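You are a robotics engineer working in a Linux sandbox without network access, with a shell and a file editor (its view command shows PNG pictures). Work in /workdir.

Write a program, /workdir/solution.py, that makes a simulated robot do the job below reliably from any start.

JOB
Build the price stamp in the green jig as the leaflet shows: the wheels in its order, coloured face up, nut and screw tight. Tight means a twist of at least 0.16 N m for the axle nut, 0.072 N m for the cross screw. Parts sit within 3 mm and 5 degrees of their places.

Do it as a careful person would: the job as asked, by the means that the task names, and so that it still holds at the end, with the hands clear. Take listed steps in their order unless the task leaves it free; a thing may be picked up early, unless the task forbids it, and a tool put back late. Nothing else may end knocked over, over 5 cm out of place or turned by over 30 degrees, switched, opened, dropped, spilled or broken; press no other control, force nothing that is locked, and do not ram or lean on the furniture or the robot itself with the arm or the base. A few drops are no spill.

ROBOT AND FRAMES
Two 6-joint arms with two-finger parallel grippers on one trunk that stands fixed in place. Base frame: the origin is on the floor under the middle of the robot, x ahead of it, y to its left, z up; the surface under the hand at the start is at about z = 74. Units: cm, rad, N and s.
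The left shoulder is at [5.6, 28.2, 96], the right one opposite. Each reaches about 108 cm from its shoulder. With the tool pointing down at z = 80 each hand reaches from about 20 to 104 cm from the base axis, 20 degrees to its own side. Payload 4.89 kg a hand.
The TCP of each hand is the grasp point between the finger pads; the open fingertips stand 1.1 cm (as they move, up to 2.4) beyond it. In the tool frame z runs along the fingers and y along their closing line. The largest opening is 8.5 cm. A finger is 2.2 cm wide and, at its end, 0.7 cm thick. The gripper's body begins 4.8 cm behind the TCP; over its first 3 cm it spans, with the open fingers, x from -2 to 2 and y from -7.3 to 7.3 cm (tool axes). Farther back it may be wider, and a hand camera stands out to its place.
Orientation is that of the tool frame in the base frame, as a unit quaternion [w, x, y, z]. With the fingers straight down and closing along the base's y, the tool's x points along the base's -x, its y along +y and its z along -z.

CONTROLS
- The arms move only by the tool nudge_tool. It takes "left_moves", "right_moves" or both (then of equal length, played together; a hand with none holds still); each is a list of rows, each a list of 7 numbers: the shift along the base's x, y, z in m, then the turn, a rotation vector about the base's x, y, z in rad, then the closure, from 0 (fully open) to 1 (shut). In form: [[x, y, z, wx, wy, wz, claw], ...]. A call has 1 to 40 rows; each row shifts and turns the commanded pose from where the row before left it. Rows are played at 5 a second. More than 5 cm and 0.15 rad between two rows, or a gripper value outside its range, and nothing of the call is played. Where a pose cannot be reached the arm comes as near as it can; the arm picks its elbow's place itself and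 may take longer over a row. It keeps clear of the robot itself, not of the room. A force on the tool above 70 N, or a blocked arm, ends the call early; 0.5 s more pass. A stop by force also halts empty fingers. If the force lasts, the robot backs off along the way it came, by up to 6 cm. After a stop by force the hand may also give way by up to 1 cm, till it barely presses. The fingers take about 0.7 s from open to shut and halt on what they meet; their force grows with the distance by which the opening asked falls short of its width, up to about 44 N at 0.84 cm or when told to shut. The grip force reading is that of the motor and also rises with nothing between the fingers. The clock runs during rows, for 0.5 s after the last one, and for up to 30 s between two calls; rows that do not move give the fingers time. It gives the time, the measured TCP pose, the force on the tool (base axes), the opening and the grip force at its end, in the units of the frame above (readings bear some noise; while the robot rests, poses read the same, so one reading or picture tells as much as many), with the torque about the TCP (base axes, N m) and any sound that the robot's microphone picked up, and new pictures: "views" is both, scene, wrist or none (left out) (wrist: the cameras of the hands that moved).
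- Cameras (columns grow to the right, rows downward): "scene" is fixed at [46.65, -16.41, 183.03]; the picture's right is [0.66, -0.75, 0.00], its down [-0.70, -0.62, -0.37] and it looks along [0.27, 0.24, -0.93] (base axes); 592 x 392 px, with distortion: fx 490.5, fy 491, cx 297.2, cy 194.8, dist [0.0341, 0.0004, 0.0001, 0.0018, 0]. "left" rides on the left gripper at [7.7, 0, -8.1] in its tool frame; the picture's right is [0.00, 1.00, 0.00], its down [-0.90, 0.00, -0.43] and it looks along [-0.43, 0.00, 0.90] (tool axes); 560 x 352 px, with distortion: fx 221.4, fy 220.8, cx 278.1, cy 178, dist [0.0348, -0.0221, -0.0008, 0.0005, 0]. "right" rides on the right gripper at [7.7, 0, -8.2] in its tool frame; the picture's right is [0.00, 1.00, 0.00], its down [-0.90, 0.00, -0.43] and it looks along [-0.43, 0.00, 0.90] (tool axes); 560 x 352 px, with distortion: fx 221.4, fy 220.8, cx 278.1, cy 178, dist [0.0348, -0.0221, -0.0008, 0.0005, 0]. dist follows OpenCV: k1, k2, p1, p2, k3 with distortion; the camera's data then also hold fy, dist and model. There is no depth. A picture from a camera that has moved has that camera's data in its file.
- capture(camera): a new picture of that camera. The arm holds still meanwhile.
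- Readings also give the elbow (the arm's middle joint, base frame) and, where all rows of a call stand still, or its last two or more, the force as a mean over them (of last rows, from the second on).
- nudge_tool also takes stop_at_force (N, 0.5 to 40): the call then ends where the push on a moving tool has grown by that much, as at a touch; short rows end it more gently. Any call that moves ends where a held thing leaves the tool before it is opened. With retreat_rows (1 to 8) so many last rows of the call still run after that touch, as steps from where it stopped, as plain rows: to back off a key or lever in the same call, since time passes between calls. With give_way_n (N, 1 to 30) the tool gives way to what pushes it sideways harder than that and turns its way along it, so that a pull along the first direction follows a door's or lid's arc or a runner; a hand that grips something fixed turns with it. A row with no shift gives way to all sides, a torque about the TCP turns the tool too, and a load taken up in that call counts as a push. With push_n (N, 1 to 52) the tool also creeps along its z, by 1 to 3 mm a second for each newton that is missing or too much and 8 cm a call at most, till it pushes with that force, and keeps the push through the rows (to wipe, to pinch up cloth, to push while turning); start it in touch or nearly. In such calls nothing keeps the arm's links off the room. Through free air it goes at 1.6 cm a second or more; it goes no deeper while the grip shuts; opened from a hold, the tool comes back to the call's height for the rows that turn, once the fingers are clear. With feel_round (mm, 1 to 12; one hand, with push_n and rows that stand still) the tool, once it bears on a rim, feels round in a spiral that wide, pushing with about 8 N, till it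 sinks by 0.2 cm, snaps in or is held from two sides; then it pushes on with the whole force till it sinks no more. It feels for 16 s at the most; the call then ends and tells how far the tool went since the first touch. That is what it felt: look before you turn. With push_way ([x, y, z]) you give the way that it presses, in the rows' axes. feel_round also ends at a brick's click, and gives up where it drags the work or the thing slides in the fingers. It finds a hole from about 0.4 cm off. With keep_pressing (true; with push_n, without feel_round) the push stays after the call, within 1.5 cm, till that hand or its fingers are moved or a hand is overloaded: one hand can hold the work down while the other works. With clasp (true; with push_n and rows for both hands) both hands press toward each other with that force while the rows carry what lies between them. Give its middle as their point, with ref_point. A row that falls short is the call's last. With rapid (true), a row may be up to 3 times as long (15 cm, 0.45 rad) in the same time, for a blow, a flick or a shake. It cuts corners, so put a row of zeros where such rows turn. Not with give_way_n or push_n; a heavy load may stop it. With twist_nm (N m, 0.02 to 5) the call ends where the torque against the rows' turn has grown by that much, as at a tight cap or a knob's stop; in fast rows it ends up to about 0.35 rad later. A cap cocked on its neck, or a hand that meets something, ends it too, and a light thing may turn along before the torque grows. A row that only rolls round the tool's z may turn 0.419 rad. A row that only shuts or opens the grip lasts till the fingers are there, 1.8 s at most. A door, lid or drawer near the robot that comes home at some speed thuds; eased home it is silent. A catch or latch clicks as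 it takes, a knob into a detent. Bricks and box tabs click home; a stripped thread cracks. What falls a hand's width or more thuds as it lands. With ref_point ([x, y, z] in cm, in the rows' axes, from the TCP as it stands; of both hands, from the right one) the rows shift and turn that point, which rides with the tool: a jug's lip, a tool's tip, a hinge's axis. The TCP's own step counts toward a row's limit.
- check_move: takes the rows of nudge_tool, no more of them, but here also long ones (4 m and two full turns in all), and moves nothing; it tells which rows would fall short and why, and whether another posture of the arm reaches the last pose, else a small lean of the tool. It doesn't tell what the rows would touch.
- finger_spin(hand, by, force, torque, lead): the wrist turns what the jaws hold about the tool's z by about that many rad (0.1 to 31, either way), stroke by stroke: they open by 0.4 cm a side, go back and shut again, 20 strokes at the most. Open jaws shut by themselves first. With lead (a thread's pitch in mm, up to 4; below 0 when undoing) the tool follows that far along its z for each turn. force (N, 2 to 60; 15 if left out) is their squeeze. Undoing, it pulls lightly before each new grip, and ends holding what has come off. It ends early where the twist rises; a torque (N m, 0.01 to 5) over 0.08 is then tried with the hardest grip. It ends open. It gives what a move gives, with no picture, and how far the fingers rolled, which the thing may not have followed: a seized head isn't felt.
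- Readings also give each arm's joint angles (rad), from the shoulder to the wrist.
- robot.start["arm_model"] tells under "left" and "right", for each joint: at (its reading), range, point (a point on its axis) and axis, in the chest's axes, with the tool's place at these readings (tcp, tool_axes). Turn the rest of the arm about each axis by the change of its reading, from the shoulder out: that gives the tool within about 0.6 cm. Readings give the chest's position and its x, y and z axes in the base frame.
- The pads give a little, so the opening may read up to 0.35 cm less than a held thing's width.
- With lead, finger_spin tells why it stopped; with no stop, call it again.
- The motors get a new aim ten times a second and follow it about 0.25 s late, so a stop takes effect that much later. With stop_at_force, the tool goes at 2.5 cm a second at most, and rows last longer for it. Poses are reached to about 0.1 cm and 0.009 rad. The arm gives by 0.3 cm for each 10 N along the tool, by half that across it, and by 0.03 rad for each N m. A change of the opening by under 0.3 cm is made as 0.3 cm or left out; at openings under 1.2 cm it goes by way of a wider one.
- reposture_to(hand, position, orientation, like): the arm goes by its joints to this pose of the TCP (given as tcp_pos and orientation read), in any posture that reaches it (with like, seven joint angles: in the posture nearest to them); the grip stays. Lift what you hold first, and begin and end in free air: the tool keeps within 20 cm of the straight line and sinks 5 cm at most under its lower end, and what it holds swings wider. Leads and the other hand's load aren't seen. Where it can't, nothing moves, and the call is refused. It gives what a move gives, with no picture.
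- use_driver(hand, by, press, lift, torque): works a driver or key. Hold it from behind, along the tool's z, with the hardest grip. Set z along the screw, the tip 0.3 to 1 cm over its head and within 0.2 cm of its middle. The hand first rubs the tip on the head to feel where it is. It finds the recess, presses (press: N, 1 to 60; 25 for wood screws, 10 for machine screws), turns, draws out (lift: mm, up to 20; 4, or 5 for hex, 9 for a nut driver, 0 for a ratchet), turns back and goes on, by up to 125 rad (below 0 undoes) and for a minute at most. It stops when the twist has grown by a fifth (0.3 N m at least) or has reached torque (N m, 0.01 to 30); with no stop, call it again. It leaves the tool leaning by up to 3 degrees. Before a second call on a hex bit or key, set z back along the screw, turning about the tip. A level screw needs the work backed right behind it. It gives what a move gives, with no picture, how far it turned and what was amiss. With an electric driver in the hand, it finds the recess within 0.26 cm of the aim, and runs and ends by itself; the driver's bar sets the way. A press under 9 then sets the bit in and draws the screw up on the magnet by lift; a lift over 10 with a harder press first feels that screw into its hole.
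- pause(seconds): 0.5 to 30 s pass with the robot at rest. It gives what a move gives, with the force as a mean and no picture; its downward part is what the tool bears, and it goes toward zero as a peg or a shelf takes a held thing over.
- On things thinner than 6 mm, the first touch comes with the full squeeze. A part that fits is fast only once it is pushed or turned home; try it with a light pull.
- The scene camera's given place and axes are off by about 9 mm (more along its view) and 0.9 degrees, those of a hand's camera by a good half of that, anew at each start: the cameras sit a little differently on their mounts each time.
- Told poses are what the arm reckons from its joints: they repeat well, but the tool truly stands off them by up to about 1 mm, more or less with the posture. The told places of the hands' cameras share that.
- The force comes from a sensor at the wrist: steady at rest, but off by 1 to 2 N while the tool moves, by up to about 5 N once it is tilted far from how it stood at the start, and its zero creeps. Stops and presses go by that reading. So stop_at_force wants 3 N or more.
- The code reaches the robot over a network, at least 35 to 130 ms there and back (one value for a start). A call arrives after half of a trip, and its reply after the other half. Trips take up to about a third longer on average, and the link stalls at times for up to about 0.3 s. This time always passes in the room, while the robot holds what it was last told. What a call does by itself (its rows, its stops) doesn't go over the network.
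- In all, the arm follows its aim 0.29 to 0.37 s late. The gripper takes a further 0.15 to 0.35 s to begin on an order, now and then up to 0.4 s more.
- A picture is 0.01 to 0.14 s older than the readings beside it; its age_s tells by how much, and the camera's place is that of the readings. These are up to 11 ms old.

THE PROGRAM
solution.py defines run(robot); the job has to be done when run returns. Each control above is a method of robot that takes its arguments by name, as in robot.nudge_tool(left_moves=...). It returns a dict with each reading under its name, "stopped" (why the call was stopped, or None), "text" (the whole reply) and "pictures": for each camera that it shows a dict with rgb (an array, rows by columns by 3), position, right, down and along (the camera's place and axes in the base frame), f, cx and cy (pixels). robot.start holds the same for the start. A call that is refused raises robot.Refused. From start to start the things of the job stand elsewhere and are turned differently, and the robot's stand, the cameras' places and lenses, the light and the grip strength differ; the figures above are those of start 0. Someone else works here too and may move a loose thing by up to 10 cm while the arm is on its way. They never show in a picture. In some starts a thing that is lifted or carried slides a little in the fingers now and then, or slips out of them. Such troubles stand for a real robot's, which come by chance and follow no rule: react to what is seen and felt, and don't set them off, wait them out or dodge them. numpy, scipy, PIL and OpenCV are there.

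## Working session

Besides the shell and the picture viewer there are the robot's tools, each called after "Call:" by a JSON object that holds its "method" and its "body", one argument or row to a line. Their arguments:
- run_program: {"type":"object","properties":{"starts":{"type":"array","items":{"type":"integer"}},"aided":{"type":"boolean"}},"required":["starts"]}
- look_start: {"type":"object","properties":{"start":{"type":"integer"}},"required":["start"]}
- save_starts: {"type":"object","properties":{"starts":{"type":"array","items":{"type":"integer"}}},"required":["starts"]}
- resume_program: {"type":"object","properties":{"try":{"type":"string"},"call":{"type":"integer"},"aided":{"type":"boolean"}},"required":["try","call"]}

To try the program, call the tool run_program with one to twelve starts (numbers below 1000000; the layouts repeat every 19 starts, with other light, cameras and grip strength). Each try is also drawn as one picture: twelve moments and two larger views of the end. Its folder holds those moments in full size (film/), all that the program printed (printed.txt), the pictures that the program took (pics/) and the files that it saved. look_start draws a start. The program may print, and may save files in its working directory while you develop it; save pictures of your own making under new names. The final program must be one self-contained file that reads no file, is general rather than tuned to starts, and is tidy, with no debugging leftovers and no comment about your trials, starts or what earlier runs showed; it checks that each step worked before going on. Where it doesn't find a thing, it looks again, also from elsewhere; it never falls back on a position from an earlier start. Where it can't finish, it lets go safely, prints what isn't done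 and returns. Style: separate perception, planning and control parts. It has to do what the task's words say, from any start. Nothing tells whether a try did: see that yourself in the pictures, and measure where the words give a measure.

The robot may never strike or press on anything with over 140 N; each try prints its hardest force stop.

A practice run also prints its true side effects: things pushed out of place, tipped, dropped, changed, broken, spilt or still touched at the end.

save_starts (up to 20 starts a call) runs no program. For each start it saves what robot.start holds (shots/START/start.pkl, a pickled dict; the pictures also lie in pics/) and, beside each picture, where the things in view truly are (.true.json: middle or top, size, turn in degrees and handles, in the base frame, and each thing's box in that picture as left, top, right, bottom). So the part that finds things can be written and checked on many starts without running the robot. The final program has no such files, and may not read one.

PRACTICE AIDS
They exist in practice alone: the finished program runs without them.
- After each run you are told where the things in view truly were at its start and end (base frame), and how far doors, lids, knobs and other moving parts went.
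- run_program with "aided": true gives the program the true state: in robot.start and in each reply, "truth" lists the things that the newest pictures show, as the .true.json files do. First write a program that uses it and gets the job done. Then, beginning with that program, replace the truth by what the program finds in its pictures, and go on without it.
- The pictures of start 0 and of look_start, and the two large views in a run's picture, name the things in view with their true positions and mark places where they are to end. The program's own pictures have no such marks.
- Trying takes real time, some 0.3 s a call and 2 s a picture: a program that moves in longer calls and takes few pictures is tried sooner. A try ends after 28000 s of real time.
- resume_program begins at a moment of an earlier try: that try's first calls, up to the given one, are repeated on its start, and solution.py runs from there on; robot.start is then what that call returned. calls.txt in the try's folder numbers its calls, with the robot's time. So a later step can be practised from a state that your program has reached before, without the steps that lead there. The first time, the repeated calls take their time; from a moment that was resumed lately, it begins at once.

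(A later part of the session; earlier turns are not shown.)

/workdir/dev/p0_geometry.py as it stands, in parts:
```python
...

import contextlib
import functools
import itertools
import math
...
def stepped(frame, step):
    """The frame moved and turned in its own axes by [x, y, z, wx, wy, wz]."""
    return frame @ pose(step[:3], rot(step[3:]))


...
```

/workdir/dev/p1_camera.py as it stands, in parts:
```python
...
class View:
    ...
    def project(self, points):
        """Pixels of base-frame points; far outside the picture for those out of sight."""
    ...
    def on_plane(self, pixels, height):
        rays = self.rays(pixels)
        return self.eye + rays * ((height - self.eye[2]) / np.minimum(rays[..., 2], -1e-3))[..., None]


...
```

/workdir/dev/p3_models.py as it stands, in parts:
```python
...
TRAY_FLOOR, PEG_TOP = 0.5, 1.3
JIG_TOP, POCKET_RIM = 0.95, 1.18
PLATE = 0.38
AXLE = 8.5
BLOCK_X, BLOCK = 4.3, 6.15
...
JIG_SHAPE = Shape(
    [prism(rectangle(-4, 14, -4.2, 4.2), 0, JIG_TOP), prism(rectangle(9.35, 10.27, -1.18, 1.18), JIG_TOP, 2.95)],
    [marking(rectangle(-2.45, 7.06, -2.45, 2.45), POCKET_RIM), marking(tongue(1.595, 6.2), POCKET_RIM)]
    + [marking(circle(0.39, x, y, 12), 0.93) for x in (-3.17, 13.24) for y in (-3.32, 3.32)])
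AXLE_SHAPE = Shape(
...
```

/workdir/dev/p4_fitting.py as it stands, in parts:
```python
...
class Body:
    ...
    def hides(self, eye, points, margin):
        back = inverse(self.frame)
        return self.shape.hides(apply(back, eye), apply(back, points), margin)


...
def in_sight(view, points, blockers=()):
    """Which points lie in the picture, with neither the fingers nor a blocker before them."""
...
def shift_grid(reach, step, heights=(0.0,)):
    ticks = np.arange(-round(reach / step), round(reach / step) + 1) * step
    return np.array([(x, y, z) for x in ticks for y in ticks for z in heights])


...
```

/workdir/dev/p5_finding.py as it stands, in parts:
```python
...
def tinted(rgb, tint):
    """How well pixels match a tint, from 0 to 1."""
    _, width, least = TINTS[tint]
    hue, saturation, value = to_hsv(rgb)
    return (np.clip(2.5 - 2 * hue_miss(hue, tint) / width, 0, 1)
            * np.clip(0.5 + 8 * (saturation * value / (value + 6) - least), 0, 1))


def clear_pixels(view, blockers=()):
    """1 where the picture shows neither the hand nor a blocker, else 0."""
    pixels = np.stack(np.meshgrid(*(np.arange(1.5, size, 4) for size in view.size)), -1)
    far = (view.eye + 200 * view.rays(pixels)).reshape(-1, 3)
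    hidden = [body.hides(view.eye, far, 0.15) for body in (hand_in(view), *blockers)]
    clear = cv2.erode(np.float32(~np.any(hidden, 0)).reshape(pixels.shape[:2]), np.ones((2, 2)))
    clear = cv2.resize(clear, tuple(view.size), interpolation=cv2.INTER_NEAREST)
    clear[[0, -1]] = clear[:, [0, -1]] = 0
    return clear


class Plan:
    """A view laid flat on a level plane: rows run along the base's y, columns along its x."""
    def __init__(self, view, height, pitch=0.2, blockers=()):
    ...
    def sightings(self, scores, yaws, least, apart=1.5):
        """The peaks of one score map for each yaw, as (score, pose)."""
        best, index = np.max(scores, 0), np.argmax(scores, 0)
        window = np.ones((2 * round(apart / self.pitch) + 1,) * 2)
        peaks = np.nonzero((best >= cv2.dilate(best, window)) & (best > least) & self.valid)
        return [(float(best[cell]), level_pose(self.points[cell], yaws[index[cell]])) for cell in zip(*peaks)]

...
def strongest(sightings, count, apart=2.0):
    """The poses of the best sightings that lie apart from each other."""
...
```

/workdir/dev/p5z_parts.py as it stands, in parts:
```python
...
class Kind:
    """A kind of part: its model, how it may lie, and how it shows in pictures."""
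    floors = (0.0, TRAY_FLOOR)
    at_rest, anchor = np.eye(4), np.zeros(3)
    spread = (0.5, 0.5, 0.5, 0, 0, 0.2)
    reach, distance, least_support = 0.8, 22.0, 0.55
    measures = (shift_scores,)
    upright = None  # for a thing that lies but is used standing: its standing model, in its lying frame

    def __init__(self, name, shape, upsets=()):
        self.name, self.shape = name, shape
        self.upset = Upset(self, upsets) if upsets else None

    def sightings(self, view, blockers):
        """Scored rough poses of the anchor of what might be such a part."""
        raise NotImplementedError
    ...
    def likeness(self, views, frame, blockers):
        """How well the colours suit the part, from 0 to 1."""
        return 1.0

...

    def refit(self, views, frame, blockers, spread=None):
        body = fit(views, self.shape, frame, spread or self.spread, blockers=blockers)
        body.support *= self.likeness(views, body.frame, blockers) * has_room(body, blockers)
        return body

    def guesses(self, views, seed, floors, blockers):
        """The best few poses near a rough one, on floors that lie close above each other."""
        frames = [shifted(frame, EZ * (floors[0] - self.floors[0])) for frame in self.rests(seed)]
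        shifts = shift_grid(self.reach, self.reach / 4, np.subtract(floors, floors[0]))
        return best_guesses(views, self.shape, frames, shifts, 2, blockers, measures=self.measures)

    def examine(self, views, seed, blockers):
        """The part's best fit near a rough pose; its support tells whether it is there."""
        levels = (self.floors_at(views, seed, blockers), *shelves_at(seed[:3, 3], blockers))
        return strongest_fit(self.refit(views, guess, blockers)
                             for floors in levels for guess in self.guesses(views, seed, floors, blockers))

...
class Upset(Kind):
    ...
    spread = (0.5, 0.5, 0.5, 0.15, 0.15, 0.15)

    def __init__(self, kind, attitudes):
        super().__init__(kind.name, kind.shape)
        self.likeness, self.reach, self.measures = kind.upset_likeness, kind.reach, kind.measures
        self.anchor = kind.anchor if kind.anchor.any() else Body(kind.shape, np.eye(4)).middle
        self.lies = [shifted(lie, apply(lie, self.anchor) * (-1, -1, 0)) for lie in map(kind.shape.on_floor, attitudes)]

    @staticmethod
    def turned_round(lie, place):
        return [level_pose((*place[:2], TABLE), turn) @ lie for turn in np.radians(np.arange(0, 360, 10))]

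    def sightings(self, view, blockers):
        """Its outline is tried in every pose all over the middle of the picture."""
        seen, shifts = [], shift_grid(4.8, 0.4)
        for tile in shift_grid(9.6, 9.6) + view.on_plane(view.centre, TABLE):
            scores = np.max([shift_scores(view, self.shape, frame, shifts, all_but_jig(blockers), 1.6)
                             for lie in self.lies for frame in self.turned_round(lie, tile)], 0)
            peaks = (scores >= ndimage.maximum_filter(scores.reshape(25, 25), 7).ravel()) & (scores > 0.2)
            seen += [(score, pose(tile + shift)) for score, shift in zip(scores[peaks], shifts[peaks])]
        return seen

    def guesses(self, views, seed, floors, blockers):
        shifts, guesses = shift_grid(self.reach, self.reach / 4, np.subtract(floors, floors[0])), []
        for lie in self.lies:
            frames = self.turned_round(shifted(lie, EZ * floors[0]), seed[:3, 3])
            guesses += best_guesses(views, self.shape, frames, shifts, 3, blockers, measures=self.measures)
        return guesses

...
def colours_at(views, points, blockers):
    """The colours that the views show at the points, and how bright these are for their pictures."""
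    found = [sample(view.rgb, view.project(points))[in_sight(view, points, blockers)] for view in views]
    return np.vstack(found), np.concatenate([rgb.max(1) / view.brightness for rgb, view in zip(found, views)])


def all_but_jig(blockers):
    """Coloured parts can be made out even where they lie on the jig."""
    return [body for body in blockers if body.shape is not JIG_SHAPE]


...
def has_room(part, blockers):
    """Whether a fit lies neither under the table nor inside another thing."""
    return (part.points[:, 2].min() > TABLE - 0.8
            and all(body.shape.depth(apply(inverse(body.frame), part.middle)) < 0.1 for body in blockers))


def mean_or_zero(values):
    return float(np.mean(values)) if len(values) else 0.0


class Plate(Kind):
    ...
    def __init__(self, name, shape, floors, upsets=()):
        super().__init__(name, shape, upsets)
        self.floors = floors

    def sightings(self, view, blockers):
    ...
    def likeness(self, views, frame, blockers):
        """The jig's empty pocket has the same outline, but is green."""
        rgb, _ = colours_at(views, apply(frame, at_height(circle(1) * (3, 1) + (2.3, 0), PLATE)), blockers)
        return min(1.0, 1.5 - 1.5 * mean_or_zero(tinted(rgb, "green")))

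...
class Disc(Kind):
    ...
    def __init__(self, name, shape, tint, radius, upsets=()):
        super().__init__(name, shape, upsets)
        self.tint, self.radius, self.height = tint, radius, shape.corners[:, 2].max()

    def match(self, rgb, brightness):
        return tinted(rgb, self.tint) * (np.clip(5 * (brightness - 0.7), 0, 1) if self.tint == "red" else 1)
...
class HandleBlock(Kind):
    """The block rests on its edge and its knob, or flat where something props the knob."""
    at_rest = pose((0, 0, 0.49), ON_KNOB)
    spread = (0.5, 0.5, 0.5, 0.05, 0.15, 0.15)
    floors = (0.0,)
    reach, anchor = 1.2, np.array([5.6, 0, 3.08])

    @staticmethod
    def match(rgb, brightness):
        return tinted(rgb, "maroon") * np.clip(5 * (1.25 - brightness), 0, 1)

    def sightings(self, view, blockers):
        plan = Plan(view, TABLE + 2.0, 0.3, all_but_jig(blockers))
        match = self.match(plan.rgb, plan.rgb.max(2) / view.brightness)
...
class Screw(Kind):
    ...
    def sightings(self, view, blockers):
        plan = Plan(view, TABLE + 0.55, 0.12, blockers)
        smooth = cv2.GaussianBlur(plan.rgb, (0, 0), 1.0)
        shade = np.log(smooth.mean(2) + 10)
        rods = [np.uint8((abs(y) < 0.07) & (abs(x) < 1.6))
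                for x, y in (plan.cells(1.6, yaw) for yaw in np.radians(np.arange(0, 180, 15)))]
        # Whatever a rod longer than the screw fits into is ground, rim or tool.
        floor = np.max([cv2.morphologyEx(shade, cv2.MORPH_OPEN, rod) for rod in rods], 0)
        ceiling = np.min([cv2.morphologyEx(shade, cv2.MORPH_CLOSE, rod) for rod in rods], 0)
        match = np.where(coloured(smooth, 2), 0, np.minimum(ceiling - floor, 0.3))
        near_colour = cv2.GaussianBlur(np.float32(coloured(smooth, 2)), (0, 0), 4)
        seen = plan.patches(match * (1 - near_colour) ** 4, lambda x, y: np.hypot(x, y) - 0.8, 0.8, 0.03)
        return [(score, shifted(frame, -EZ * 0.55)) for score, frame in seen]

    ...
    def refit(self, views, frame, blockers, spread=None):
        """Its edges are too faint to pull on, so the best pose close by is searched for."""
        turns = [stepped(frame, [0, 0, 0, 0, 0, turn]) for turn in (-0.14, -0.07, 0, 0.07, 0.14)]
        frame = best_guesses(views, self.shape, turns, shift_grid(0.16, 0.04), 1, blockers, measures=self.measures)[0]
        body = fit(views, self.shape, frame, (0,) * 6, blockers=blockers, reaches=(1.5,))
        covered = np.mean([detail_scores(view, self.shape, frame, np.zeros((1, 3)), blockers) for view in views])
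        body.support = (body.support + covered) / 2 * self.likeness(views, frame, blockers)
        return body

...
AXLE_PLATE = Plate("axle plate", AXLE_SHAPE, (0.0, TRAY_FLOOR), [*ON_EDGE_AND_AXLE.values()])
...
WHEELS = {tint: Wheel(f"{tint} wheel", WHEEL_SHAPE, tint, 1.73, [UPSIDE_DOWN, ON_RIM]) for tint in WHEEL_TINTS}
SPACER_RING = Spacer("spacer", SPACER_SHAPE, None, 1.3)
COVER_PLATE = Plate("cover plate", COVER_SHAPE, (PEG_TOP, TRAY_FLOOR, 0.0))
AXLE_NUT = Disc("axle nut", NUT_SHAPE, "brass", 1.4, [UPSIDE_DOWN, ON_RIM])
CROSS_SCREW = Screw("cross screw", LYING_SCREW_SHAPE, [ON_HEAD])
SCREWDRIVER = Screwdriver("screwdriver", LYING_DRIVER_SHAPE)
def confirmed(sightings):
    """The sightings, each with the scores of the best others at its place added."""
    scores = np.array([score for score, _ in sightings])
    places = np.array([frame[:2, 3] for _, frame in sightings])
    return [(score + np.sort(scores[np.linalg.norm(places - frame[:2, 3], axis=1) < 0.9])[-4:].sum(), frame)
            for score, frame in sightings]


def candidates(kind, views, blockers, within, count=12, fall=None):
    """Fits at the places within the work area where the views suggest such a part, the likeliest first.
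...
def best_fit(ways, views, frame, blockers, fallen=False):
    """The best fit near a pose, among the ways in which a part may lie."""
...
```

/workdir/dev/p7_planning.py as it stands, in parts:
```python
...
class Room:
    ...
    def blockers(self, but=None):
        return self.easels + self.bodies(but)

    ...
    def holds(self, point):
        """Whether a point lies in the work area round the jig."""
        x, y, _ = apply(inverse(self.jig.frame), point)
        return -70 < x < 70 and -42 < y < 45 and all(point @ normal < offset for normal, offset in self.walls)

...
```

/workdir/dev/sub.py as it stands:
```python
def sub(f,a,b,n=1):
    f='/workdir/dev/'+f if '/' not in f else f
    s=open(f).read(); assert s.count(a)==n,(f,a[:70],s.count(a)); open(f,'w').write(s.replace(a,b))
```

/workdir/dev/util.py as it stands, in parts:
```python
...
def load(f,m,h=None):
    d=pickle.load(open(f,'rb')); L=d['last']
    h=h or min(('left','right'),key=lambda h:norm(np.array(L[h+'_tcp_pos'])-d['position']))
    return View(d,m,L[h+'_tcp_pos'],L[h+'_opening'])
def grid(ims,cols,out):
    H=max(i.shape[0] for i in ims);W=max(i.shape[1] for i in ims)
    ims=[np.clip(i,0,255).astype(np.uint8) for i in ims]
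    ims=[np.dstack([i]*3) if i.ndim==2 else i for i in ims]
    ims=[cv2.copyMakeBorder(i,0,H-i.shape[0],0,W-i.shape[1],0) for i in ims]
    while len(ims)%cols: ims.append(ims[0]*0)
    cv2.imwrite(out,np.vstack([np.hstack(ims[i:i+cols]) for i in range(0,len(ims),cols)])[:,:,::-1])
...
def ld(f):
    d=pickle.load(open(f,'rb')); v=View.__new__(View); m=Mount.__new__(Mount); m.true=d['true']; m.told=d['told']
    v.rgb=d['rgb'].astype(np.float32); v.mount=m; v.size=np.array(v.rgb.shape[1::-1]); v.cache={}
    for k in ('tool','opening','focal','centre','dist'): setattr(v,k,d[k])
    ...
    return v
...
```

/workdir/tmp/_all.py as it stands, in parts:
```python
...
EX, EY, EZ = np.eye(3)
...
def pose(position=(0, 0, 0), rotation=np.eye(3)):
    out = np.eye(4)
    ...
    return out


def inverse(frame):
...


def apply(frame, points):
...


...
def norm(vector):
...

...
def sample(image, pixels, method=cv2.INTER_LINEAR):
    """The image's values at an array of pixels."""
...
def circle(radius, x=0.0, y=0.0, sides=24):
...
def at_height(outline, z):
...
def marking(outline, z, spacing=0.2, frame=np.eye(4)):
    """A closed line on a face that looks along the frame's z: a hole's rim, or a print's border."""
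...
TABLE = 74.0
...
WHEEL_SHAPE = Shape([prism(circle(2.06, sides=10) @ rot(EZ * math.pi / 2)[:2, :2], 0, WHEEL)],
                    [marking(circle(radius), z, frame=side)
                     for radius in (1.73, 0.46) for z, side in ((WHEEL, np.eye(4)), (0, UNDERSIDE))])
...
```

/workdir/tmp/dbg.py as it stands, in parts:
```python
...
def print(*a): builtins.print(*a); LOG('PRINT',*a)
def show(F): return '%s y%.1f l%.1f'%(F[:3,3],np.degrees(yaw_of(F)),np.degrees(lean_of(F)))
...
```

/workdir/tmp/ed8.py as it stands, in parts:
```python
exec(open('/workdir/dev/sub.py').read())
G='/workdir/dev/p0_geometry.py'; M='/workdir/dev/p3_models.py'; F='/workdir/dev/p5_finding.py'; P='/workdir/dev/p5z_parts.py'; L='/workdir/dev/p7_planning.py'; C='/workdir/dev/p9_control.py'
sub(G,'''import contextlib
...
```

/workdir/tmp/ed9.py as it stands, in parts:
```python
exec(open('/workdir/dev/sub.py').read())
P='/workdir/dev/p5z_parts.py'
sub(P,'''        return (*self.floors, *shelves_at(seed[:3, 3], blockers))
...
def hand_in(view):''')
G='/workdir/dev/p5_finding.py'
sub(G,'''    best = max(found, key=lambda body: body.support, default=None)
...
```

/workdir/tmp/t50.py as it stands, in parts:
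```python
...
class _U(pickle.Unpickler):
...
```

```bash
cd /workdir; export OMP_NUM_THREADS=1 OPENBLAS_NUM_THREADS=1; head -9 tmp/t50.py > tmp/t93.py; cat >> tmp/t93.py <<'E'
import time
def case(S,n,kind,fallviews,close=None):
    run='/workdir/runs/047_start%d'%S
    ck=[f for f in sorted(glob.glob(run+'/ck*.pkl')) if int(f[-8:-4])<=fallviews[0]][-1]
    b=_U(open(ck,'rb')).load()
    L=open(run+'/log.txt').read().split('\n')
    l=next(l for l in L if ' DROP ' in l and '#%d '%n in l)
    p=np.array(re.search(r'\[(.*)\]',l).group(1).split(),float)
    fall=b.room.jig.frame@pose(p)
    vs=[ld(run+'/w%04d.pkl'%k) for k in fallviews]
    ways=[kind,kind.upset] if kind.upset else [kind]
    bl=b.room.blockers(b.room.strays.get(kind))
    tr=[(t['centre'],t['yaw'],t['tilt']) for t in vs[-1].truth if kind.name.split()[-1] in t['name'] and norm(np.array(t['centre'])[:2]-fall[:2,3])<18]
    print('==',S,n,kind.name,'fall',fall[:3,3],'true',tr)
    for w in ways:
        t=time.time(); r=candidates(w,vs,bl,b.room.holds,fall=fall)
        print('  cand',type(w).__name__,[(np.round(x.middle,1).tolist(),round(float(x.support),2)) for x in r[:3]],'%.1f'%(time.time()-t))
        if r and r[0].support>0.33:
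            t=time.time(); cv=[ld(run+'/w%04d.pkl'%k) for k in close] if close else vs
            x=best_fit(ways,cv,r[0].frame,bl,True); print('    best',x.middle,show(x.frame),'s%.2f'%x.support,'%.1f'%(time.time()-t))
def after(S,n,k=2):
    ns=[int(f[-8:-4]) for f in sorted(glob.glob('/workdir/runs/047_start%d/w*.pkl'%S))]
    return [m for m in ns if m>n][:k]
C=[(1,270,AXLE_PLATE,(279,281)),(4,175,WHEELS['red'],None),(5,571,WHEELS['blue'],None),(5,725,SPACER_RING,(734,736)),(6,175,WHEELS['red'],None),
   (7,154,COVER_PLATE,(163,165)),(8,220,COVER_PLATE,(229,231)),(8,504,AXLE_NUT,None),(9,200,COVER_PLATE,(209,211)),(10,239,SCREWDRIVER,(248,250)),(10,480,CROSS_SCREW,None),(0,119,AXLE_PLATE,None),(1,114,AXLE_PLATE,None)]
if __name__=='__main__':
  for i,(S,n,k,c) in enumerate(C):
    if len(sys.argv)<2 or str(i) in sys.argv[1:]: case(S,n,k,after(S,n),c)
E
(python3 tmp/t93.py 0 1 2 3 4 5 > tmp/o1.txt 2>&1 &  python3 tmp/t93.py 6 7 8 9 10 11 12 > tmp/o0.txt 2>&1; wait); cat tmp/o1.txt tmp/o0.txt | cut -c1-220
```

```text
== 1 270 axle plate fall [74.838 11.31  81.873] true [([74.8, 11.3, 79.4], -90.0, 3)]
  cand Plate [([74.8, 11.5, 79.3], 0.64), ([69.4, -9.1, 78.9], 0.47), ([69.5, -9.0, 78.9], 0.46)] 2.8
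    best [74.766 11.41  79.44 ] [74.777 13.893 75.294] yaw -90.15 lean 2.51 s0.80 2.2
  cand Upset [([72.5, 18.6, 74.3], 0.33), ([76.2, 18.7, 75.2], 0.32), ([79.4, 18.3, 75.0], 0.3)] 21.8
    best [72.43  18.637 74.933] [70.121 22.837 75.554] yaw -0.10 lean 99.20 s0.38 2.1
== 4 175 red wheel fall [78.444  5.898 85.52 ] true [([85.8, 6.7, 76.0], 166.0, 90)]
  cand Wheel [([77.3, 6.8, 74.3], 0.0)] 0.2
  cand Upset [([73.8, 6.3, 75.9], 0.61), ([70.2, -0.1, 75.4], 0.34), ([83.8, 19.5, 74.5], 0.3)] 14.7
    best [73.862  7.044 75.292] [73.414  7.048 75.252] yaw -69.72 lean 84.86 s0.58 1.9
== 5 571 blue wheel fall [69.909  5.446 84.487] true [([69.9, 8.5, 75.8], -75.0, 0), ([69.9, 5.5, 83.3], 56.0, 0), ([70.0, 5.5, 82.4], 17.0, 0)]
  cand Wheel [([70.4, 4.7, 82.3], 0.38), ([75.6, 8.1, 75.2], 0.07)] 0.4
    best [69.865  5.45  83.288] [69.864  5.448 82.838] yaw -51.68 lean 0.23 s0.86 3.1
  cand Upset [([70.0, 5.0, 75.4], 0.65), ([71.7, 5.7, 75.3], 0.41), ([67.7, 7.2, 81.9], 0.37)] 23.3
    best [69.865  5.451 83.285] [69.864  5.451 82.835] yaw -15.50 lean 0.17 s0.85 3.2
== 5 725 spacer fall [68.531 12.324 85.527] true [([70.0, 5.5, 81.8], -40.0, 180), ([66.1, 9.9, 75.3], 156.0, 10), ([69.8, 8.5, 76.5], 177.0, 0), ([68.6, 12.3, 75.2], 174.0, 11)]
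  cand Spacer [([66.1, 9.9, 75.3], 0.96), ([68.6, 12.3, 75.2], 0.94), ([68.6, 12.3, 75.2], 0.87)] 1.4
    best [66.113  9.923 75.157] [66.113  9.923 74.957] yaw 8.56 lean 0.00 s0.85 0.2
== 6 175 red wheel fall [64.85   0.576 84.562] true [([64.8, 0.6, 82.0], -91.0, 0), ([50.7, 4.5, 74.4], 115.0, 0)]
  cand Wheel [([64.8, 0.6, 81.9], 0.81), ([58.9, -32.7, 74.0], 0.26), ([68.2, 5.0, 75.1], 0.13)] 0.7
    best [64.804  0.601 81.952] [64.804  0.601 81.502] yaw -92.74 lean 0.00 s0.81 1.8
  cand Upset [([59.8, 4.9, 77.9], 0.47), ([64.0, 1.7, 76.6], 0.37), ([66.7, 1.5, 76.9], 0.36)] 14.9
    best [59.935  4.366 76.731] [59.486  4.37  76.698] yaw 64.65 lean 85.73 s0.47 1.6
== 7 154 cover plate fall [69.385 -1.539 85.253] true [([74.8, 1.2, 79.2], -90.0, 0), ([70.3, -3.3, 75.1], -119.0, 163)]
  cand Plate [([70.3, -3.3, 74.7], 0.81), ([70.2, -3.4, 74.7], 0.53), ([62.2, -25.4, 75.7], 0.47)] 1.8
    best [70.264 -3.321 75.055] [71.43  -1.335 75.209] yaw -119.24 lean 16.80 s0.92 0.6
== 8 220 cover plate fall [63.454 -8.366 85.186] true [([64.8, 1.2, 79.2], -90.0, 0), ([59.9, -11.6, 74.8], -3.0, 22)]
  cand Plate [([59.9, -11.6, 74.5], 0.72), ([60.0, -11.6, 74.1], 0.53), ([59.4, -14.6, 74.1], 0.44)] 1.8
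    best [ 59.872 -11.602  74.72 ] [ 57.58  -11.412  74.534] yaw -2.99 lean 21.92 s0.92 0.5
== 8 504 axle nut fall [64.914 -1.02  85.746] true [([64.9, -1.5, 82.3], -123.0, 0)]
  cand Disc [([64.9, -1.4, 82.2], 0.97), ([73.3, -1.4, 74.8], 0.6), ([45.9, 20.9, 75.6], 0.47)] 0.5
    best [64.891 -1.44  82.206] [64.891 -1.44  81.506] yaw -75.78 lean 0.00 s0.96 1.6
  cand Upset [([67.0, -5.6, 75.5], 0.66), ([74.3, -1.8, 74.6], 0.52), ([65.0, -1.4, 82.4], 0.51)] 15.4
    best [67.441 -5.823 76.146] [68.039 -6.137 75.962] yaw 154.08 lean 74.77 s0.29 0.8
== 9 200 cover plate fall [75.758  3.839 85.234] true [([74.8, 1.2, 79.2], -89.0, 0), ([85.1, 5.4, 77.8], -52.0, 90)]
  cand Plate [([66.6, 14.6, 74.1], 0.4), ([82.5, 24.7, 75.4], 0.39), ([81.7, 26.3, 75.3], 0.35)] 1.8
    best [66.279 13.736 75.49 ] [68.579 13.738 75.3  ] yaw -179.96 lean 0.00 s0.23 0.1
== 10 239 screwdriver fall [62.614  2.047 86.689] true [([60.3, -8.3, 76.1], -76.0, 159)]
  cand Screwdriver [([60.4, -8.4, 76.0], 0.5), ([64.5, 0.8, 75.6], 0.0), ([64.7, 7.8, 75.1], 0.0)] 2.5
    best [60.129 -8.182 76.423] [60.697 -8.447 75.017] yaw 101.11 lean 24.65 s0.75 0.9
== 10 480 cross screw fall [62.624  5.187 85.469] true [([62.4, 0.5, 75.3], -172.0, 80), ([60.3, -8.3, 76.1], -76.0, 159)]
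  cand Screw [([52.9, -19.6, 74.4], 0.19), ([62.0, 34.2, 74.9], 0.17), ([54.2, -15.9, 74.9], 0.14)] 4.0
  cand Upset [([61.9, -7.3, 74.8], 0.13), ([58.0, -5.0, 75.4], 0.06), ([66.0, -6.7, 75.0], 0.05)] 8.7
== 0 119 axle plate fall [75.964 -2.562 89.212] true [([75.9, 12.4, 75.8], 15.0, 104), ([72.3, -16.0, 75.5], -90.0, 0)]
  cand Plate [([72.3, -16.0, 79.5], 0.48), ([72.4, -16.3, 79.1], 0.46), ([72.3, -26.2, 79.1], 0.46)] 2.2
    best [ 72.28  -16.015  79.482] [ 72.275 -13.715  75.232] yaw -89.87 lean 0.00 s0.48 1.7
  cand Upset [([75.8, 12.6, 75.8], 0.61), ([91.0, -5.1, 75.4], 0.56), ([81.3, 13.5, 74.6], 0.44)] 24.5
    best [75.813 12.656 76.139] [74.633  7.97  76.195] yaw 14.96 lean 96.39 s0.63 2.8
== 1 114 axle plate fall [70.497  4.151 89.233] true [([69.3, -8.6, 75.5], -91.0, 0)]
  cand Plate [([69.3, -8.6, 79.4], 0.53), ([69.3, -8.7, 79.4], 0.39), ([74.6, 0.9, 78.7], 0.39)] 2.7
    best [69.327 -8.631 79.441] [69.365 -6.331 75.191] yaw -90.93 lean 0.00 s0.53 1.9
  cand Upset [([59.5, 20.5, 74.5], 0.7), ([72.3, 2.3, 75.4], 0.47), ([72.9, -6.6, 75.9], 0.47)] 20.7
    best [59.436 20.333 74.912] [62.367 16.517 75.363] yaw -171.29 lean 97.29 s0.66 1.7
```

```bash
cd /workdir; export OMP_NUM_THREADS=1 OPENBLAS_NUM_THREADS=1; cat > tmp/t94.py <<'E'
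exec(open('/workdir/dev/util.py').read())
ims=[]
for S,n,p in ((10,485,(62.4,.5,75.3)),(10,487,(62.4,.5,75.3)),(4,180,(85.8,6.7,76)),(4,182,(85.8,6.7,76)),(11,389,(67.2,10.9,75.9)),(11,462,(71.8,3.1,74.3))):
    v=ld('/workdir/runs/047_start%d/w%04d.pkl'%(S,n)); c=v.project(np.array(p,float)); k=5; size=400
    im=cv2.warpAffine(v.rgb*140/v.brightness,np.array([[k,0,size/2-k*c[0]],[0,k,size/2-k*c[1]]]),(size,size),flags=cv2.INTER_CUBIC)
    ims.append(im[::-1,::-1]); print(S,n,c,norm(v.eye-p),v.on_plane(v.centre,TABLE))
grid(ims,3,'/workdir/tmp/a.png')
E
python3 tmp/t94.py; cat dev/p1_camera.py
```

```text
10 485 [241.512 181.088] 28.233586087687822 [63.056  5.063 74.   ]
10 487 [263.093 145.281] 26.206656565101895 [62.951  5.661 74.   ]
4 180 [326.328 207.707] 29.62617472566524 [78.835  5.516 74.   ]
4 182 [266.469 228.914] 31.026336147160237 [78.895  6.063 74.   ]
11 389 [281.156 179.581] 22.09219498327293 [67.428 10.122 74.   ]
11 462 [277.845 176.702] 17.658003753821 [72.056  3.07  74.   ]
# ======================================================================================
# Perception: cameras
# ======================================================================================

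class Mount:
    """Where a hand's camera sits on its tool, as told and as calibrated, and its white balance."""

    def __init__(self, tool, picture):
        axes = tool[:3, :3].T @ camera_axes(picture)
        self.told = pose(tool[:3, :3].T @ (picture["position"] - tool[:3, 3]), axes)
        self.true = self.told.copy()
        self.balance = white_balance(np.asarray(picture["rgb"], np.float32))


def white_balance(rgb):
    """The gains that make the table grey. Of the pale things in a picture it is the least green."""
    pixels = cv2.blur(rgb, (5, 5))[:len(rgb) * 2 // 3:3, ::3].reshape(-1, 3) + 1
    pixels = pixels[pixels.mean(1) > 0.6 * np.median(pixels)]
    shares = pixels / pixels.mean(1, keepdims=True)
    tinge = abs(shares - np.median(shares, 0)).max(1)
    pale = shares[tinge <= max(0.07, np.percentile(tinge, 20))]
    return 1 / np.median(pale[pale[:, 1] < np.percentile(pale[:, 1], 10) + 0.018], 0)


def camera_axes(picture):
    u, _, vt = np.linalg.svd(np.column_stack([picture[k] for k in ("right", "down", "along")]))
    return u @ vt


class View:
    """A picture with its lens and the pose of the tool that carried the camera."""

    def __init__(self, picture, mount, tcp, opening):
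        self.rgb = np.asarray(picture["rgb"], np.float32) * mount.balance
        self.mount, self.opening = mount, opening
        self.tool = pose(tcp, camera_axes(picture) @ mount.told[:3, :3].T)
        self.focal = np.array([picture["f"], picture.get("fy", picture["f"])], float)
        self.centre = np.array([picture["cx"], picture["cy"]], float)
        self.dist = np.array(picture.get("dist", np.zeros(5)), float)
        self.size = np.array(self.rgb.shape[1::-1])
        self.brightness = float(np.median(self.rgb[:self.size[1] * 2 // 3:4, ::4]))
        self.cache = {}

    @property
    def camera(self):
        return self.tool @ self.mount.true

    @property
    def eye(self):
        return self.camera[:3, 3]

    def project(self, points):
        """Pixels of base-frame points; far outside the picture for those out of sight."""
        local = apply(inverse(self.camera), points)
        depth = np.maximum(local[..., 2], 1e-3)
        x, y = local[..., 0] / depth, local[..., 1] / depth
        r2 = x * x + y * y
        k1, k2, p1, p2, k3 = self.dist
        gain = 1 + r2 * (k1 + r2 * (k2 + r2 * k3))
        bent = np.stack([x * gain + 2 * p1 * x * y + p2 * (r2 + 2 * x * x),
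                         y * gain + p1 * (r2 + 2 * y * y) + 2 * p2 * x * y], -1)
        limit = 1.3 * np.sum((self.size / 2 / self.focal) ** 2)
        return np.where((r2 < limit)[..., None], bent * self.focal + self.centre, -1000.0)

    def rays(self, pixels):
        pixels = np.asarray(pixels, float)
        lens = np.array([[self.focal[0], 0, self.centre[0]], [0, self.focal[1], self.centre[1]], [0, 0, 1]])
        flat = cv2.undistortPointsIter(pixels.reshape(-1, 1, 2), lens, self.dist, None, None,
                                       (cv2.TERM_CRITERIA_COUNT, 20, 0)).reshape(pixels.shape)
        return unit(np.concatenate([flat, np.ones_like(flat[..., :1])], -1) @ self.camera[:3, :3].T)

    def on_plane(self, pixels, height):
        rays = self.rays(pixels)
        return self.eye + rays * ((height - self.eye[2]) / np.minimum(rays[..., 2], -1e-3))[..., None]


def sample(image, pixels, method=cv2.INTER_LINEAR):
    """The image's values at an array of pixels."""
    flat = pixels.reshape(-1, 2).astype(np.float32)
    rows = np.concatenate([flat, np.zeros((-len(flat) % 512, 2), np.float32)]).reshape(-1, 512, 2)
    values = cv2.remap(image, rows, None, method, borderMode=cv2.BORDER_REPLICATE)
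    return values.reshape(-1, *image.shape[2:])[:len(flat)].reshape(pixels.shape[:-1] + image.shape[2:])
```

View /workdir/tmp/a.png

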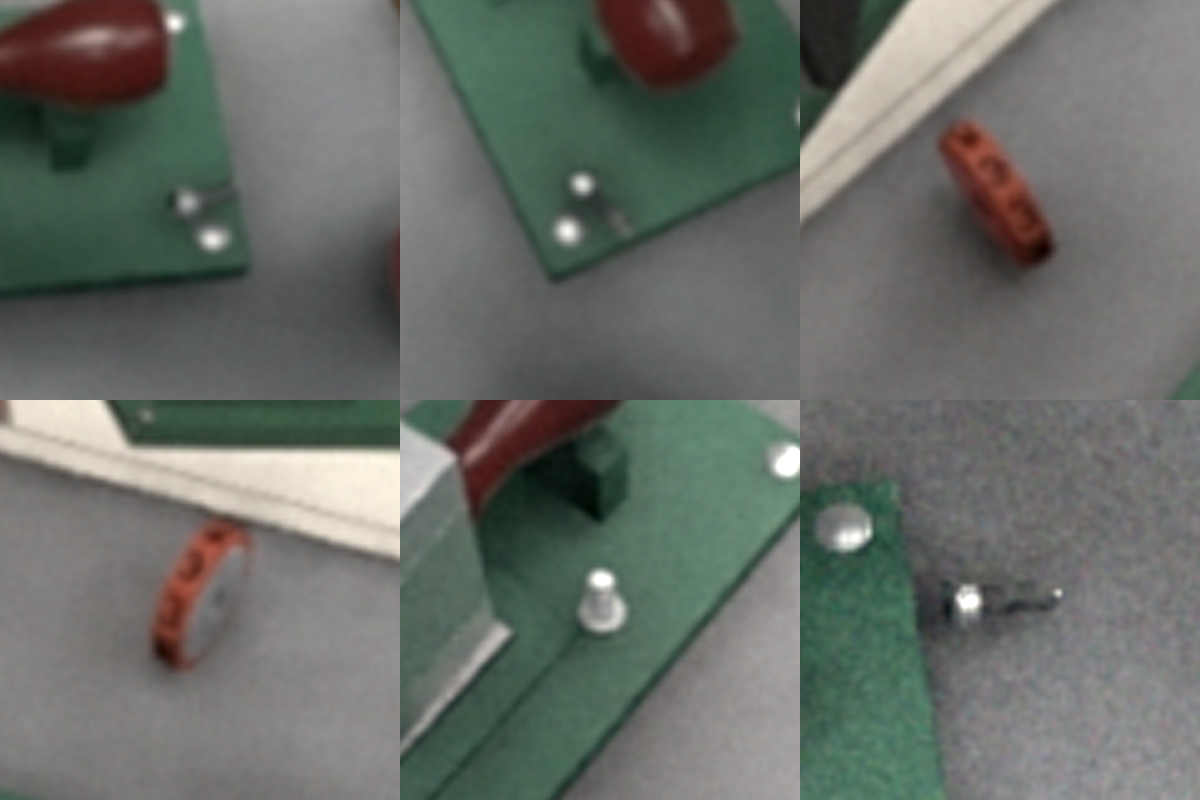

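```bash
cd /workdir; export OMP_NUM_THREADS=1 OPENBLAS_NUM_THREADS=1; head -9 tmp/t50.py > tmp/t95.py; cat >> tmp/t95.py <<'E'
run='/workdir/runs/047_start4'
ck=[f for f in sorted(glob.glob(run+'/ck*.pkl')) if int(f[-8:-4])<=180][-1]
b=_U(open(ck,'rb')).load(); bl=b.room.blockers()
vs=[ld(run+'/w%04d.pkl'%k) for k in (180,182)]
k=WHEELS['red'].upset; p=np.array([85.8,6.7,76])
print('easel',show(b.room.easels[0].frame),b.room.holds(p),[in_sight(v,np.array([p,p-2*EZ]),bl) for v in vs])
seen=[]
for v in vs:
    s=k.sightings(v,all_but_jig(bl)); seen+=s
    print(sorted([(round(float(a),2),np.round(f[:2,3],1).tolist()) for a,f in s],reverse=True)[:14], [(a,f[:2,3]) for a,f in s if norm(f[:2,3]-p[:2])<2])
print([np.round(f[:2,3],1).tolist() for f in strongest(confirmed(seen),12)])
x=k.examine(vs,pose(p-2*EZ),bl); print(x.middle,show(x.frame),x.support,k.likeness(vs,x.frame,bl))
E
python3 tmp/t95.py
```

```text
easel [90.213  2.169 74.115] yaw -90.89 lean 0.21 True [array([ True,  True]), array([ True,  True])]
[(0.74, [66.8, 17.5]), (0.72, [71.2, 17.1]), (0.68, [80.4, 17.9]), (0.68, [76.4, 17.9]), (0.65, [72.8, 5.5]), (0.63, [70.4, 0.7]), (0.61, [93.2, -3.7]), (0.61, [73.6, -0.1]), (0.59, [74.4, 12.3]), (0.58, [74.4, -2.9]), (0.57, [73.6, 1.9]), (0.56, [70.4, 2.7]), (0.55, [73.6, 12.3]), (0.54, [70.4, 10.3])] [(np.float64(0.4379779037809903), array([85.235,  5.516]))]
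[(0.82, [93.3, -2.3]), (0.8, [93.3, -6.7]), (0.65, [76.1, 3.3]), (0.61, [70.9, -3.1]), (0.6, [70.9, 1.7]), (0.59, [73.7, 5.7]), (0.57, [70.9, 0.5]), (0.55, [83.3, 6.9]), (0.54, [93.3, 15.3]), (0.53, [76.1, 7.3]), (0.52, [83.7, 20.5]), (0.48, [87.7, 20.5]), (0.46, [92.9, 11.7]), (0.45, [77.7, 4.9])] [(np.float64(0.38420945355626784), array([85.695,  6.463]))]
[[83.7, 20.5], [70.4, 10.3], [72.8, 5.5], [70.4, 0.7], [76.4, 0.7], [74.4, 12.3], [93.3, -2.3], [91.6, 0.7], [93.3, -6.7], [74.4, -2.9], [78.4, 0.3], [66.8, 17.5]]
[85.969  6.627 75.855] [85.862  6.19  75.859] yaw -18.88 lean 90.46 0.6303568482398987 1.0
```

```bash
cd /workdir; export OMP_NUM_THREADS=1 OPENBLAS_NUM_THREADS=1; cat > tmp/ed10.py <<'E'
exec(open('/workdir/dev/sub.py').read())
P='/workdir/dev/p5z_parts.py'
sub(P,'''    measures = (shift_scores,)
    upright = None''','''    measures, tint = (shift_scores,), None
    upright = None''')
sub(P,'''        self.likeness, self.reach, self.measures = kind.upset_likeness, kind.reach, kind.measures
''','''        self.likeness, self.reach, self.measures, self.tint = kind.upset_likeness, kind.reach, kind.measures, kind.tint
''')
sub(P,'''            seen += [(score, pose(tile + shift)) for score, shift in zip(scores[peaks], shifts[peaks])]
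        return seen
''','''            seen += [(score * self.tinge(view, tile + shift), pose(tile + shift))
                     for score, shift in zip(scores[peaks], shifts[peaks])]
        return seen

    def tinge(self, view, place):
        """A weight for a sighting, by how much of the part's colour shows round it."""
        rgb = sample(view.rgb, view.project(place + shift_grid(2.0, 0.25, (1.5,))))
        return min(1.0, 0.4 + 8 * tinted(rgb, self.tint).mean()) if self.tint else 1.0
''')
sub(P,'''        super().__init__(name, shape, upsets)
        self.tint, self.radius, self.height = tint, radius, shape.corners[:, 2].max()
''','''        self.tint, self.radius, self.height = tint, radius, shape.corners[:, 2].max()
        super().__init__(name, shape, upsets)
''')
sub(P,'''    floors = (0.0,)
    reach, anchor = 1.2''','''    floors, tint = (0.0,), "maroon"
    reach, anchor = 1.2''')
sub(P,'''        plan = Plan(view, TABLE + 0.55, 0.12, blockers)
''','''        plan = Plan(bleached(view), TABLE + 0.55, 0.12, blockers)
''')
sub(P,'''    @staticmethod
    def glint(view, frame):''','''    def guesses(self, views, seed, floors, blockers):
        return super().guesses(list(map(bleached, views)), seed, floors, blockers)

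    @staticmethod
    def glint(view, frame):''')
sub(P,'''        turns = [stepped(frame, [0, 0, 0, 0, 0, turn]) for turn in (-0.14, -0.07, 0, 0.07, 0.14)]
''','''        views = list(map(bleached, views))
        turns = [stepped(frame, [0, 0, 0, 0, 0, turn]) for turn in (-0.14, -0.07, 0, 0.07, 0.14)]
''')
G='/workdir/dev/p5_finding.py'
sub(G,'''def clear_pixels(view''','''def bleached(view):
    """A twin of the view in which the jig's green looks like the table's grey."""
    if "bleached" not in view.cache:
        red, green, blue = cv2.split(cv2.GaussianBlur(view.rgb, (0, 0), 0.7))
        excess = np.maximum(0, np.minimum(green - red, 2 * (green - blue)) - 0.12 * green)
        twin = view.cache["bleached"] = copy.copy(view)
        twin.rgb, twin.cache = view.rgb + excess[..., None] * np.float32([2.0, 0.8, 1.45]), {}
    return view.cache["bleached"]


def clear_pixels(view''')
sub('/workdir/dev/p0_geometry.py','import contextlib\n','import contextlib\nimport copy\n')
E
python3 tmp/ed10.py; python3 tmp/t93.py 1 10 | cut -c1-220; cat > tmp/t96.py <<'E'
exec(open('/workdir/dev/util.py').read())
ims=[]
for S,n,p in ((10,485,(62.4,.5,75.3)),(10,487,(62.4,.5,75.3)),(11,389,(67.2,10.9,75.9)),(11,462,(71.8,3.1,74.3))):
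    v=ld('/workdir/runs/047_start%d/w%04d.pkl'%(S,n)); c=v.project(np.array(p,float)); k=4; size=300
    im=cv2.warpAffine(bleached(v).rgb*140/v.brightness,np.array([[k,0,size/2-k*c[0]],[0,k,size/2-k*c[1]]]),(size,size),flags=cv2.INTER_CUBIC)
    ims.append(im[::-1,::-1])
grid(ims,4,'/workdir/tmp/a.png')
E
python3 tmp/t96.py; grep -l "screws.pkl" tmp/*.py
```

```text
== 4 175 red wheel fall [78.444  5.898 85.52 ] true [([85.8, 6.7, 76.0], 166.0, 90)]
  cand Wheel [([77.3, 6.8, 74.3], 0.0)] 0.3
  cand Upset [([73.8, 6.3, 75.9], 0.61), ([85.9, 6.4, 76.0], 0.45), ([70.2, -0.1, 75.4], 0.34)] 16.8
    best [73.862  7.044 75.292] [73.414  7.048 75.252] yaw -69.72 lean 84.86 s0.58 1.8
== 10 480 cross screw fall [62.624  5.187 85.469] true [([62.4, 0.5, 75.3], -172.0, 80), ([60.3, -8.3, 76.1], -76.0, 159)]
  cand Screw [([61.8, 0.6, 75.4], 0.55), ([68.3, 0.5, 75.6], 0.54), ([52.9, -19.6, 74.4], 0.19)] 4.9
    best [61.809  0.634 75.388] [61.814  0.638 74.949] yaw -141.98 lean 0.00 s0.55 1.2
  cand Upset [([61.9, -7.3, 74.8], 0.13), ([58.0, -5.0, 75.4], 0.06), ([66.0, -6.7, 75.0], 0.05)] 8.8
tmp/t53.py
tmp/t54.py
tmp/t55.py
```

View /workdir/tmp/a.png

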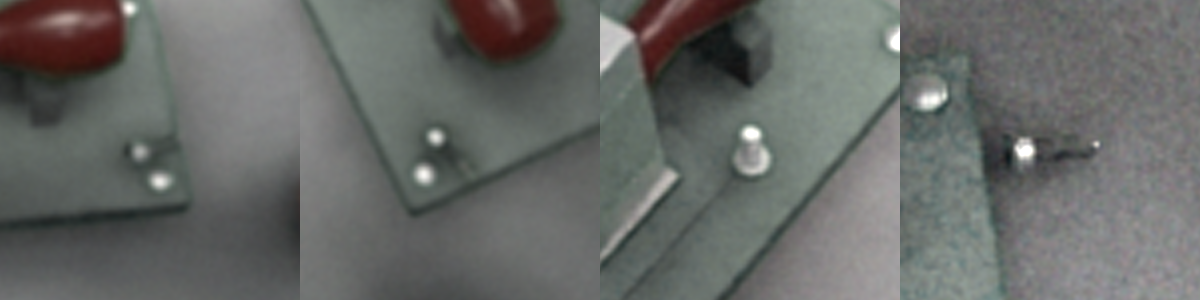

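```bash
cd /workdir; export OMP_NUM_THREADS=1 OPENBLAS_NUM_THREADS=1; cat > tmp/ed11.py <<'E'
exec(open('/workdir/dev/sub.py').read())
P='/workdir/dev/p5z_parts.py'
sub('/workdir/dev/p3_models.py','''    + [marking(circle(0.39, x, y, 12), 0.93) for x in (-3.17, 13.24) for y in (-3.32, 3.32)])''','''    + [marking(circle(0.39, x, y, 12), 0.93) for x, y in JIG_BOLTS])''')
sub('/workdir/dev/p3_models.py','''JIG_TOP, POCKET_RIM = 0.95, 1.18
''','''JIG_TOP, POCKET_RIM = 0.95, 1.18
JIG_BOLTS = [(x, y) for x in (-3.17, 13.24) for y in (-3.32, 3.32)]
''')
sub(P,'''    def refit(self, views, frame, blockers, spread=None):
        """Its edges''','''    @staticmethod
    def is_bolt(frame, blockers):
        """Whether the head is just one of the jig's own bolts."""
        heads = [apply(inverse(body.frame) @ frame, (0.7, 0, 0))[:2] for body in blockers if body.shape is JIG_SHAPE]
        return any(norm(head - bolt) < 0.6 for head in heads for bolt in JIG_BOLTS)

    def refit(self, views, frame, blockers, spread=None):
        """Its edges''')
sub(P,'''        body.support = (body.support + covered) / 2 * self.likeness(views, frame, blockers)
''','''        likeness = 0.0 if self.is_bolt(frame, blockers) else self.likeness(views, frame, blockers)
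        body.support = (body.support + covered) / 2 * likeness * has_room(body, blockers)
''')
E
python3 tmp/ed11.py; python3 tmp/t93.py 10 | cut -c1-220; cat > tmp/t96.py <<'E'
exec(open('/workdir/dev/util.py').read())
import re
ims=[]
for S in (0,3,5,7,9,10):
    L=open('/workdir/runs/047_start%d/log.txt'%S).read()
    ns=eval(re.search(r'survey \(\) (\[.*?\])',L).group(1))
    for n in (ns[1],ns[7]):
        v=ld('/workdir/runs/047_start%d/w%04d.pkl'%(S,n)); d=(bleached(v).rgb-v.rgb)[...,0]
        im=v.rgb*140/v.brightness; im[d>2]=(255,0,255)
        ims.append(cv2.resize(im[::-1,::-1],None,fx=.7,fy=.7,interpolation=cv2.INTER_AREA))
grid(ims,3,'/workdir/tmp/a.png')
E
python3 tmp/t96.py
```

```text
== 10 480 cross screw fall [62.624  5.187 85.469] true [([62.4, 0.5, 75.3], -172.0, 80), ([60.3, -8.3, 76.1], -76.0, 159)]
  cand Screw [([52.9, -19.6, 74.4], 0.19), ([62.0, 34.2, 74.9], 0.17), ([61.0, 16.5, 75.4], 0.14)] 4.1
  cand Upset [([61.9, -7.3, 74.8], 0.13), ([58.0, -5.0, 75.4], 0.06), ([66.0, -6.7, 75.0], 0.05)] 8.7
```

View /workdir/tmp/a.png

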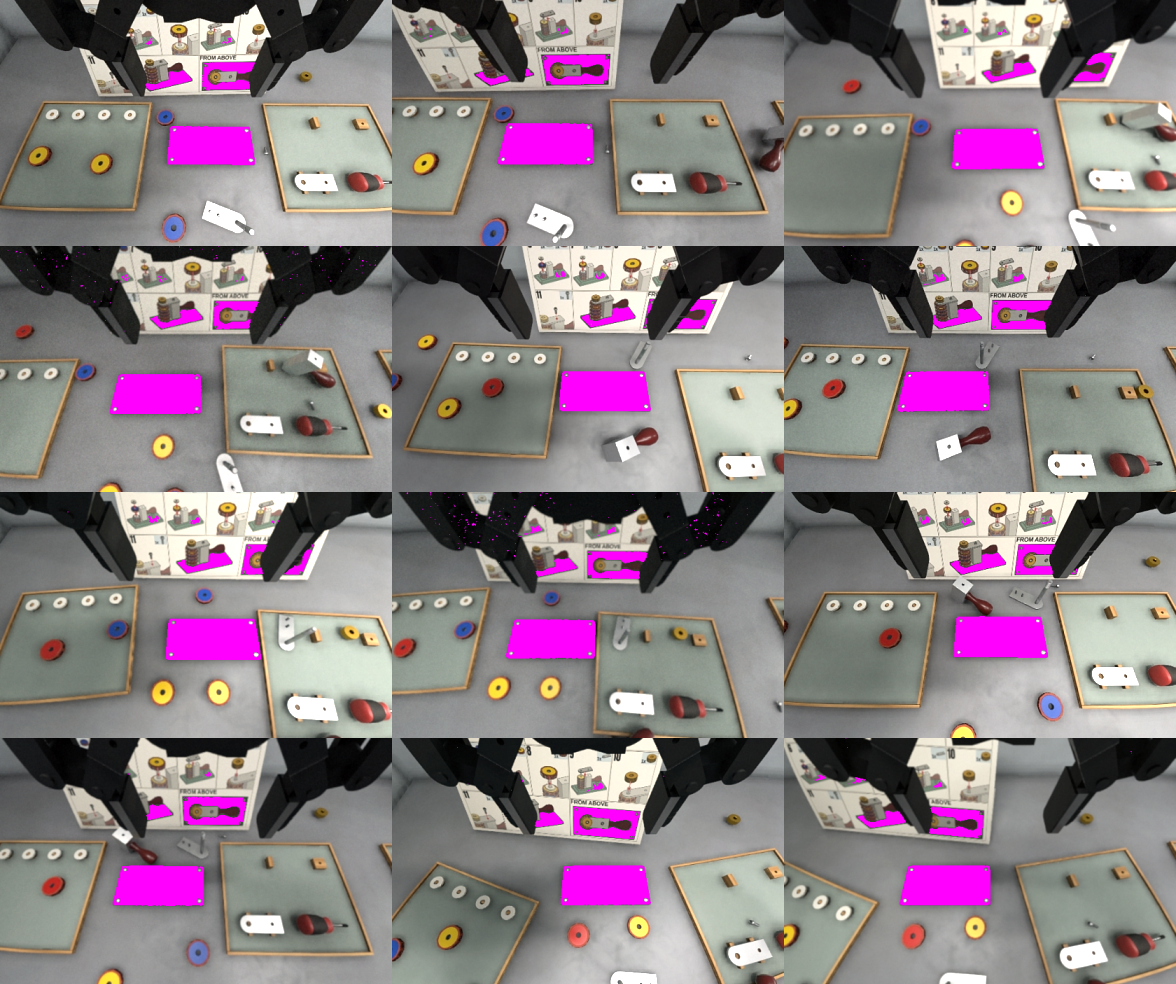

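```bash
cd /workdir; export OMP_NUM_THREADS=1 OPENBLAS_NUM_THREADS=1; head -9 tmp/t50.py > tmp/t97.py; cat >> tmp/t97.py <<'E'
def rimshare(views,frame,bl):
    out=[]
    for v in views:
        ring=np.vstack([at_height(circle(1.9),z) for z in (0.05,0.45,0.85)])
        pts=apply(frame,ring); eye=apply(inverse(frame),v.eye)
        vis=~WHEEL_SHAPE.hides(eye,ring*(1.1,1.1,1)+(ring[:,2:]-0.45)*EZ*0.3)
        rgb,_=colours_at([v],pts[vis],bl)
        out.append((round(mean_or_zero(tinted(rgb,'red')),2),round(mean_or_zero(tinted(rgb,'maroon')),2),len(rgb)))
    rgb,_=colours_at(views,apply(frame,at_height(circle(1.9),0.45)),bl)
    return out,round(mean_or_zero(tinted(rgb,'maroon')),2)
for S,ns,tint,p in ((4,(839,841),'blue',(75.6,16.1)),(6,(959,961),'blue',(50.2,-6.7)),(5,(270,272),'red',(59.2,4.1)),(4,(180,182),'red',(85.8,6.7)),(4,(180,182),'red',(73.8,6.3)),(5,(576,578),'blue',(70,5)),(6,(180,182),'red',(59.8,4.9)),(4,(184,186),'red',(71.2,4.5))):
    run='/workdir/runs/047_start%d'%S
    ck=[f for f in sorted(glob.glob(run+'/ck*.pkl')) if int(f[-8:-4])<=ns[0]][-1]
    b=_U(open(ck,'rb')).load(); bl=b.room.blockers()
    vs=[ld(run+'/w%04d.pkl'%k) for k in ns]; k=WHEELS[tint].upset
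    x=k.examine(vs,pose((*p,TABLE)),bl); k.tint='maroon'
    print(S,ns,x.middle,show(x.frame),'%.2f'%x.support,rimshare(vs,x.frame,bl),[round(float(k.tinge(v,np.array([*p,TABLE]))),2) for v in vs])
E
python3 tmp/t97.py
```

```text
4 (839, 841) [75.708 16.15  75.003] [75.702 16.015 75.432] yaw 16.29 lean 162.53 0.96 ([(0.86, 0.97, 51), (0.98, 1.0, 53)], 0.81) [1.0, 1.0]
6 (959, 961) [50.151 -6.746 74.334] [50.15  -6.747 74.784] yaw 63.45 lean 179.86 0.95 ([(0.92, 0.99, 51), (0.99, 1.0, 53)], 0.78) [1.0, 1.0]
5 (270, 272) [59.257  4.123 74.336] [59.257  4.12  74.786] yaw -96.25 lean 179.66 0.99 ([(0.96, 0.99, 52), (1.0, 1.0, 52)], 0.78) [1.0, 1.0]
4 (180, 182) [85.969  6.627 75.855] [85.862  6.19  75.859] yaw -18.88 lean 90.46 0.63 ([(0.7, 0.94, 50), (0.63, 0.79, 50)], 0.83) [1.0, 1.0]
4 (180, 182) [73.756  7.212 76.514] [73.308  7.216 76.473] yaw -42.00 lean 84.78 0.59 ([(0.0, 0.0, 39), (0.0, 0.0, 32)], 0.0) [0.4, 0.4]
5 (576, 578) [70.404  5.461 83.529] [70.853  5.47  83.548] yaw -45.56 lean 92.42 0.35 ([(0.3, 0.37, 50), (0.31, 0.36, 52)], 0.37) [1.0, 1.0]
6 (180, 182) [59.936  4.354 76.733] [59.487  4.358 76.7  ] yaw 56.50 lean 85.75 0.47 ([(0.0, 0.0, 50), (0.0, 0.0, 55)], 0.0) [0.4, 0.4]
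4 (184, 186) [72.215  3.761 75.241] [72.165  3.786 75.688] yaw 125.18 lean 172.89 0.04 ([(0.0, 0.0, 33), (0.0, 0.0, 38)], 0.0) [0.4, 0.4]
```

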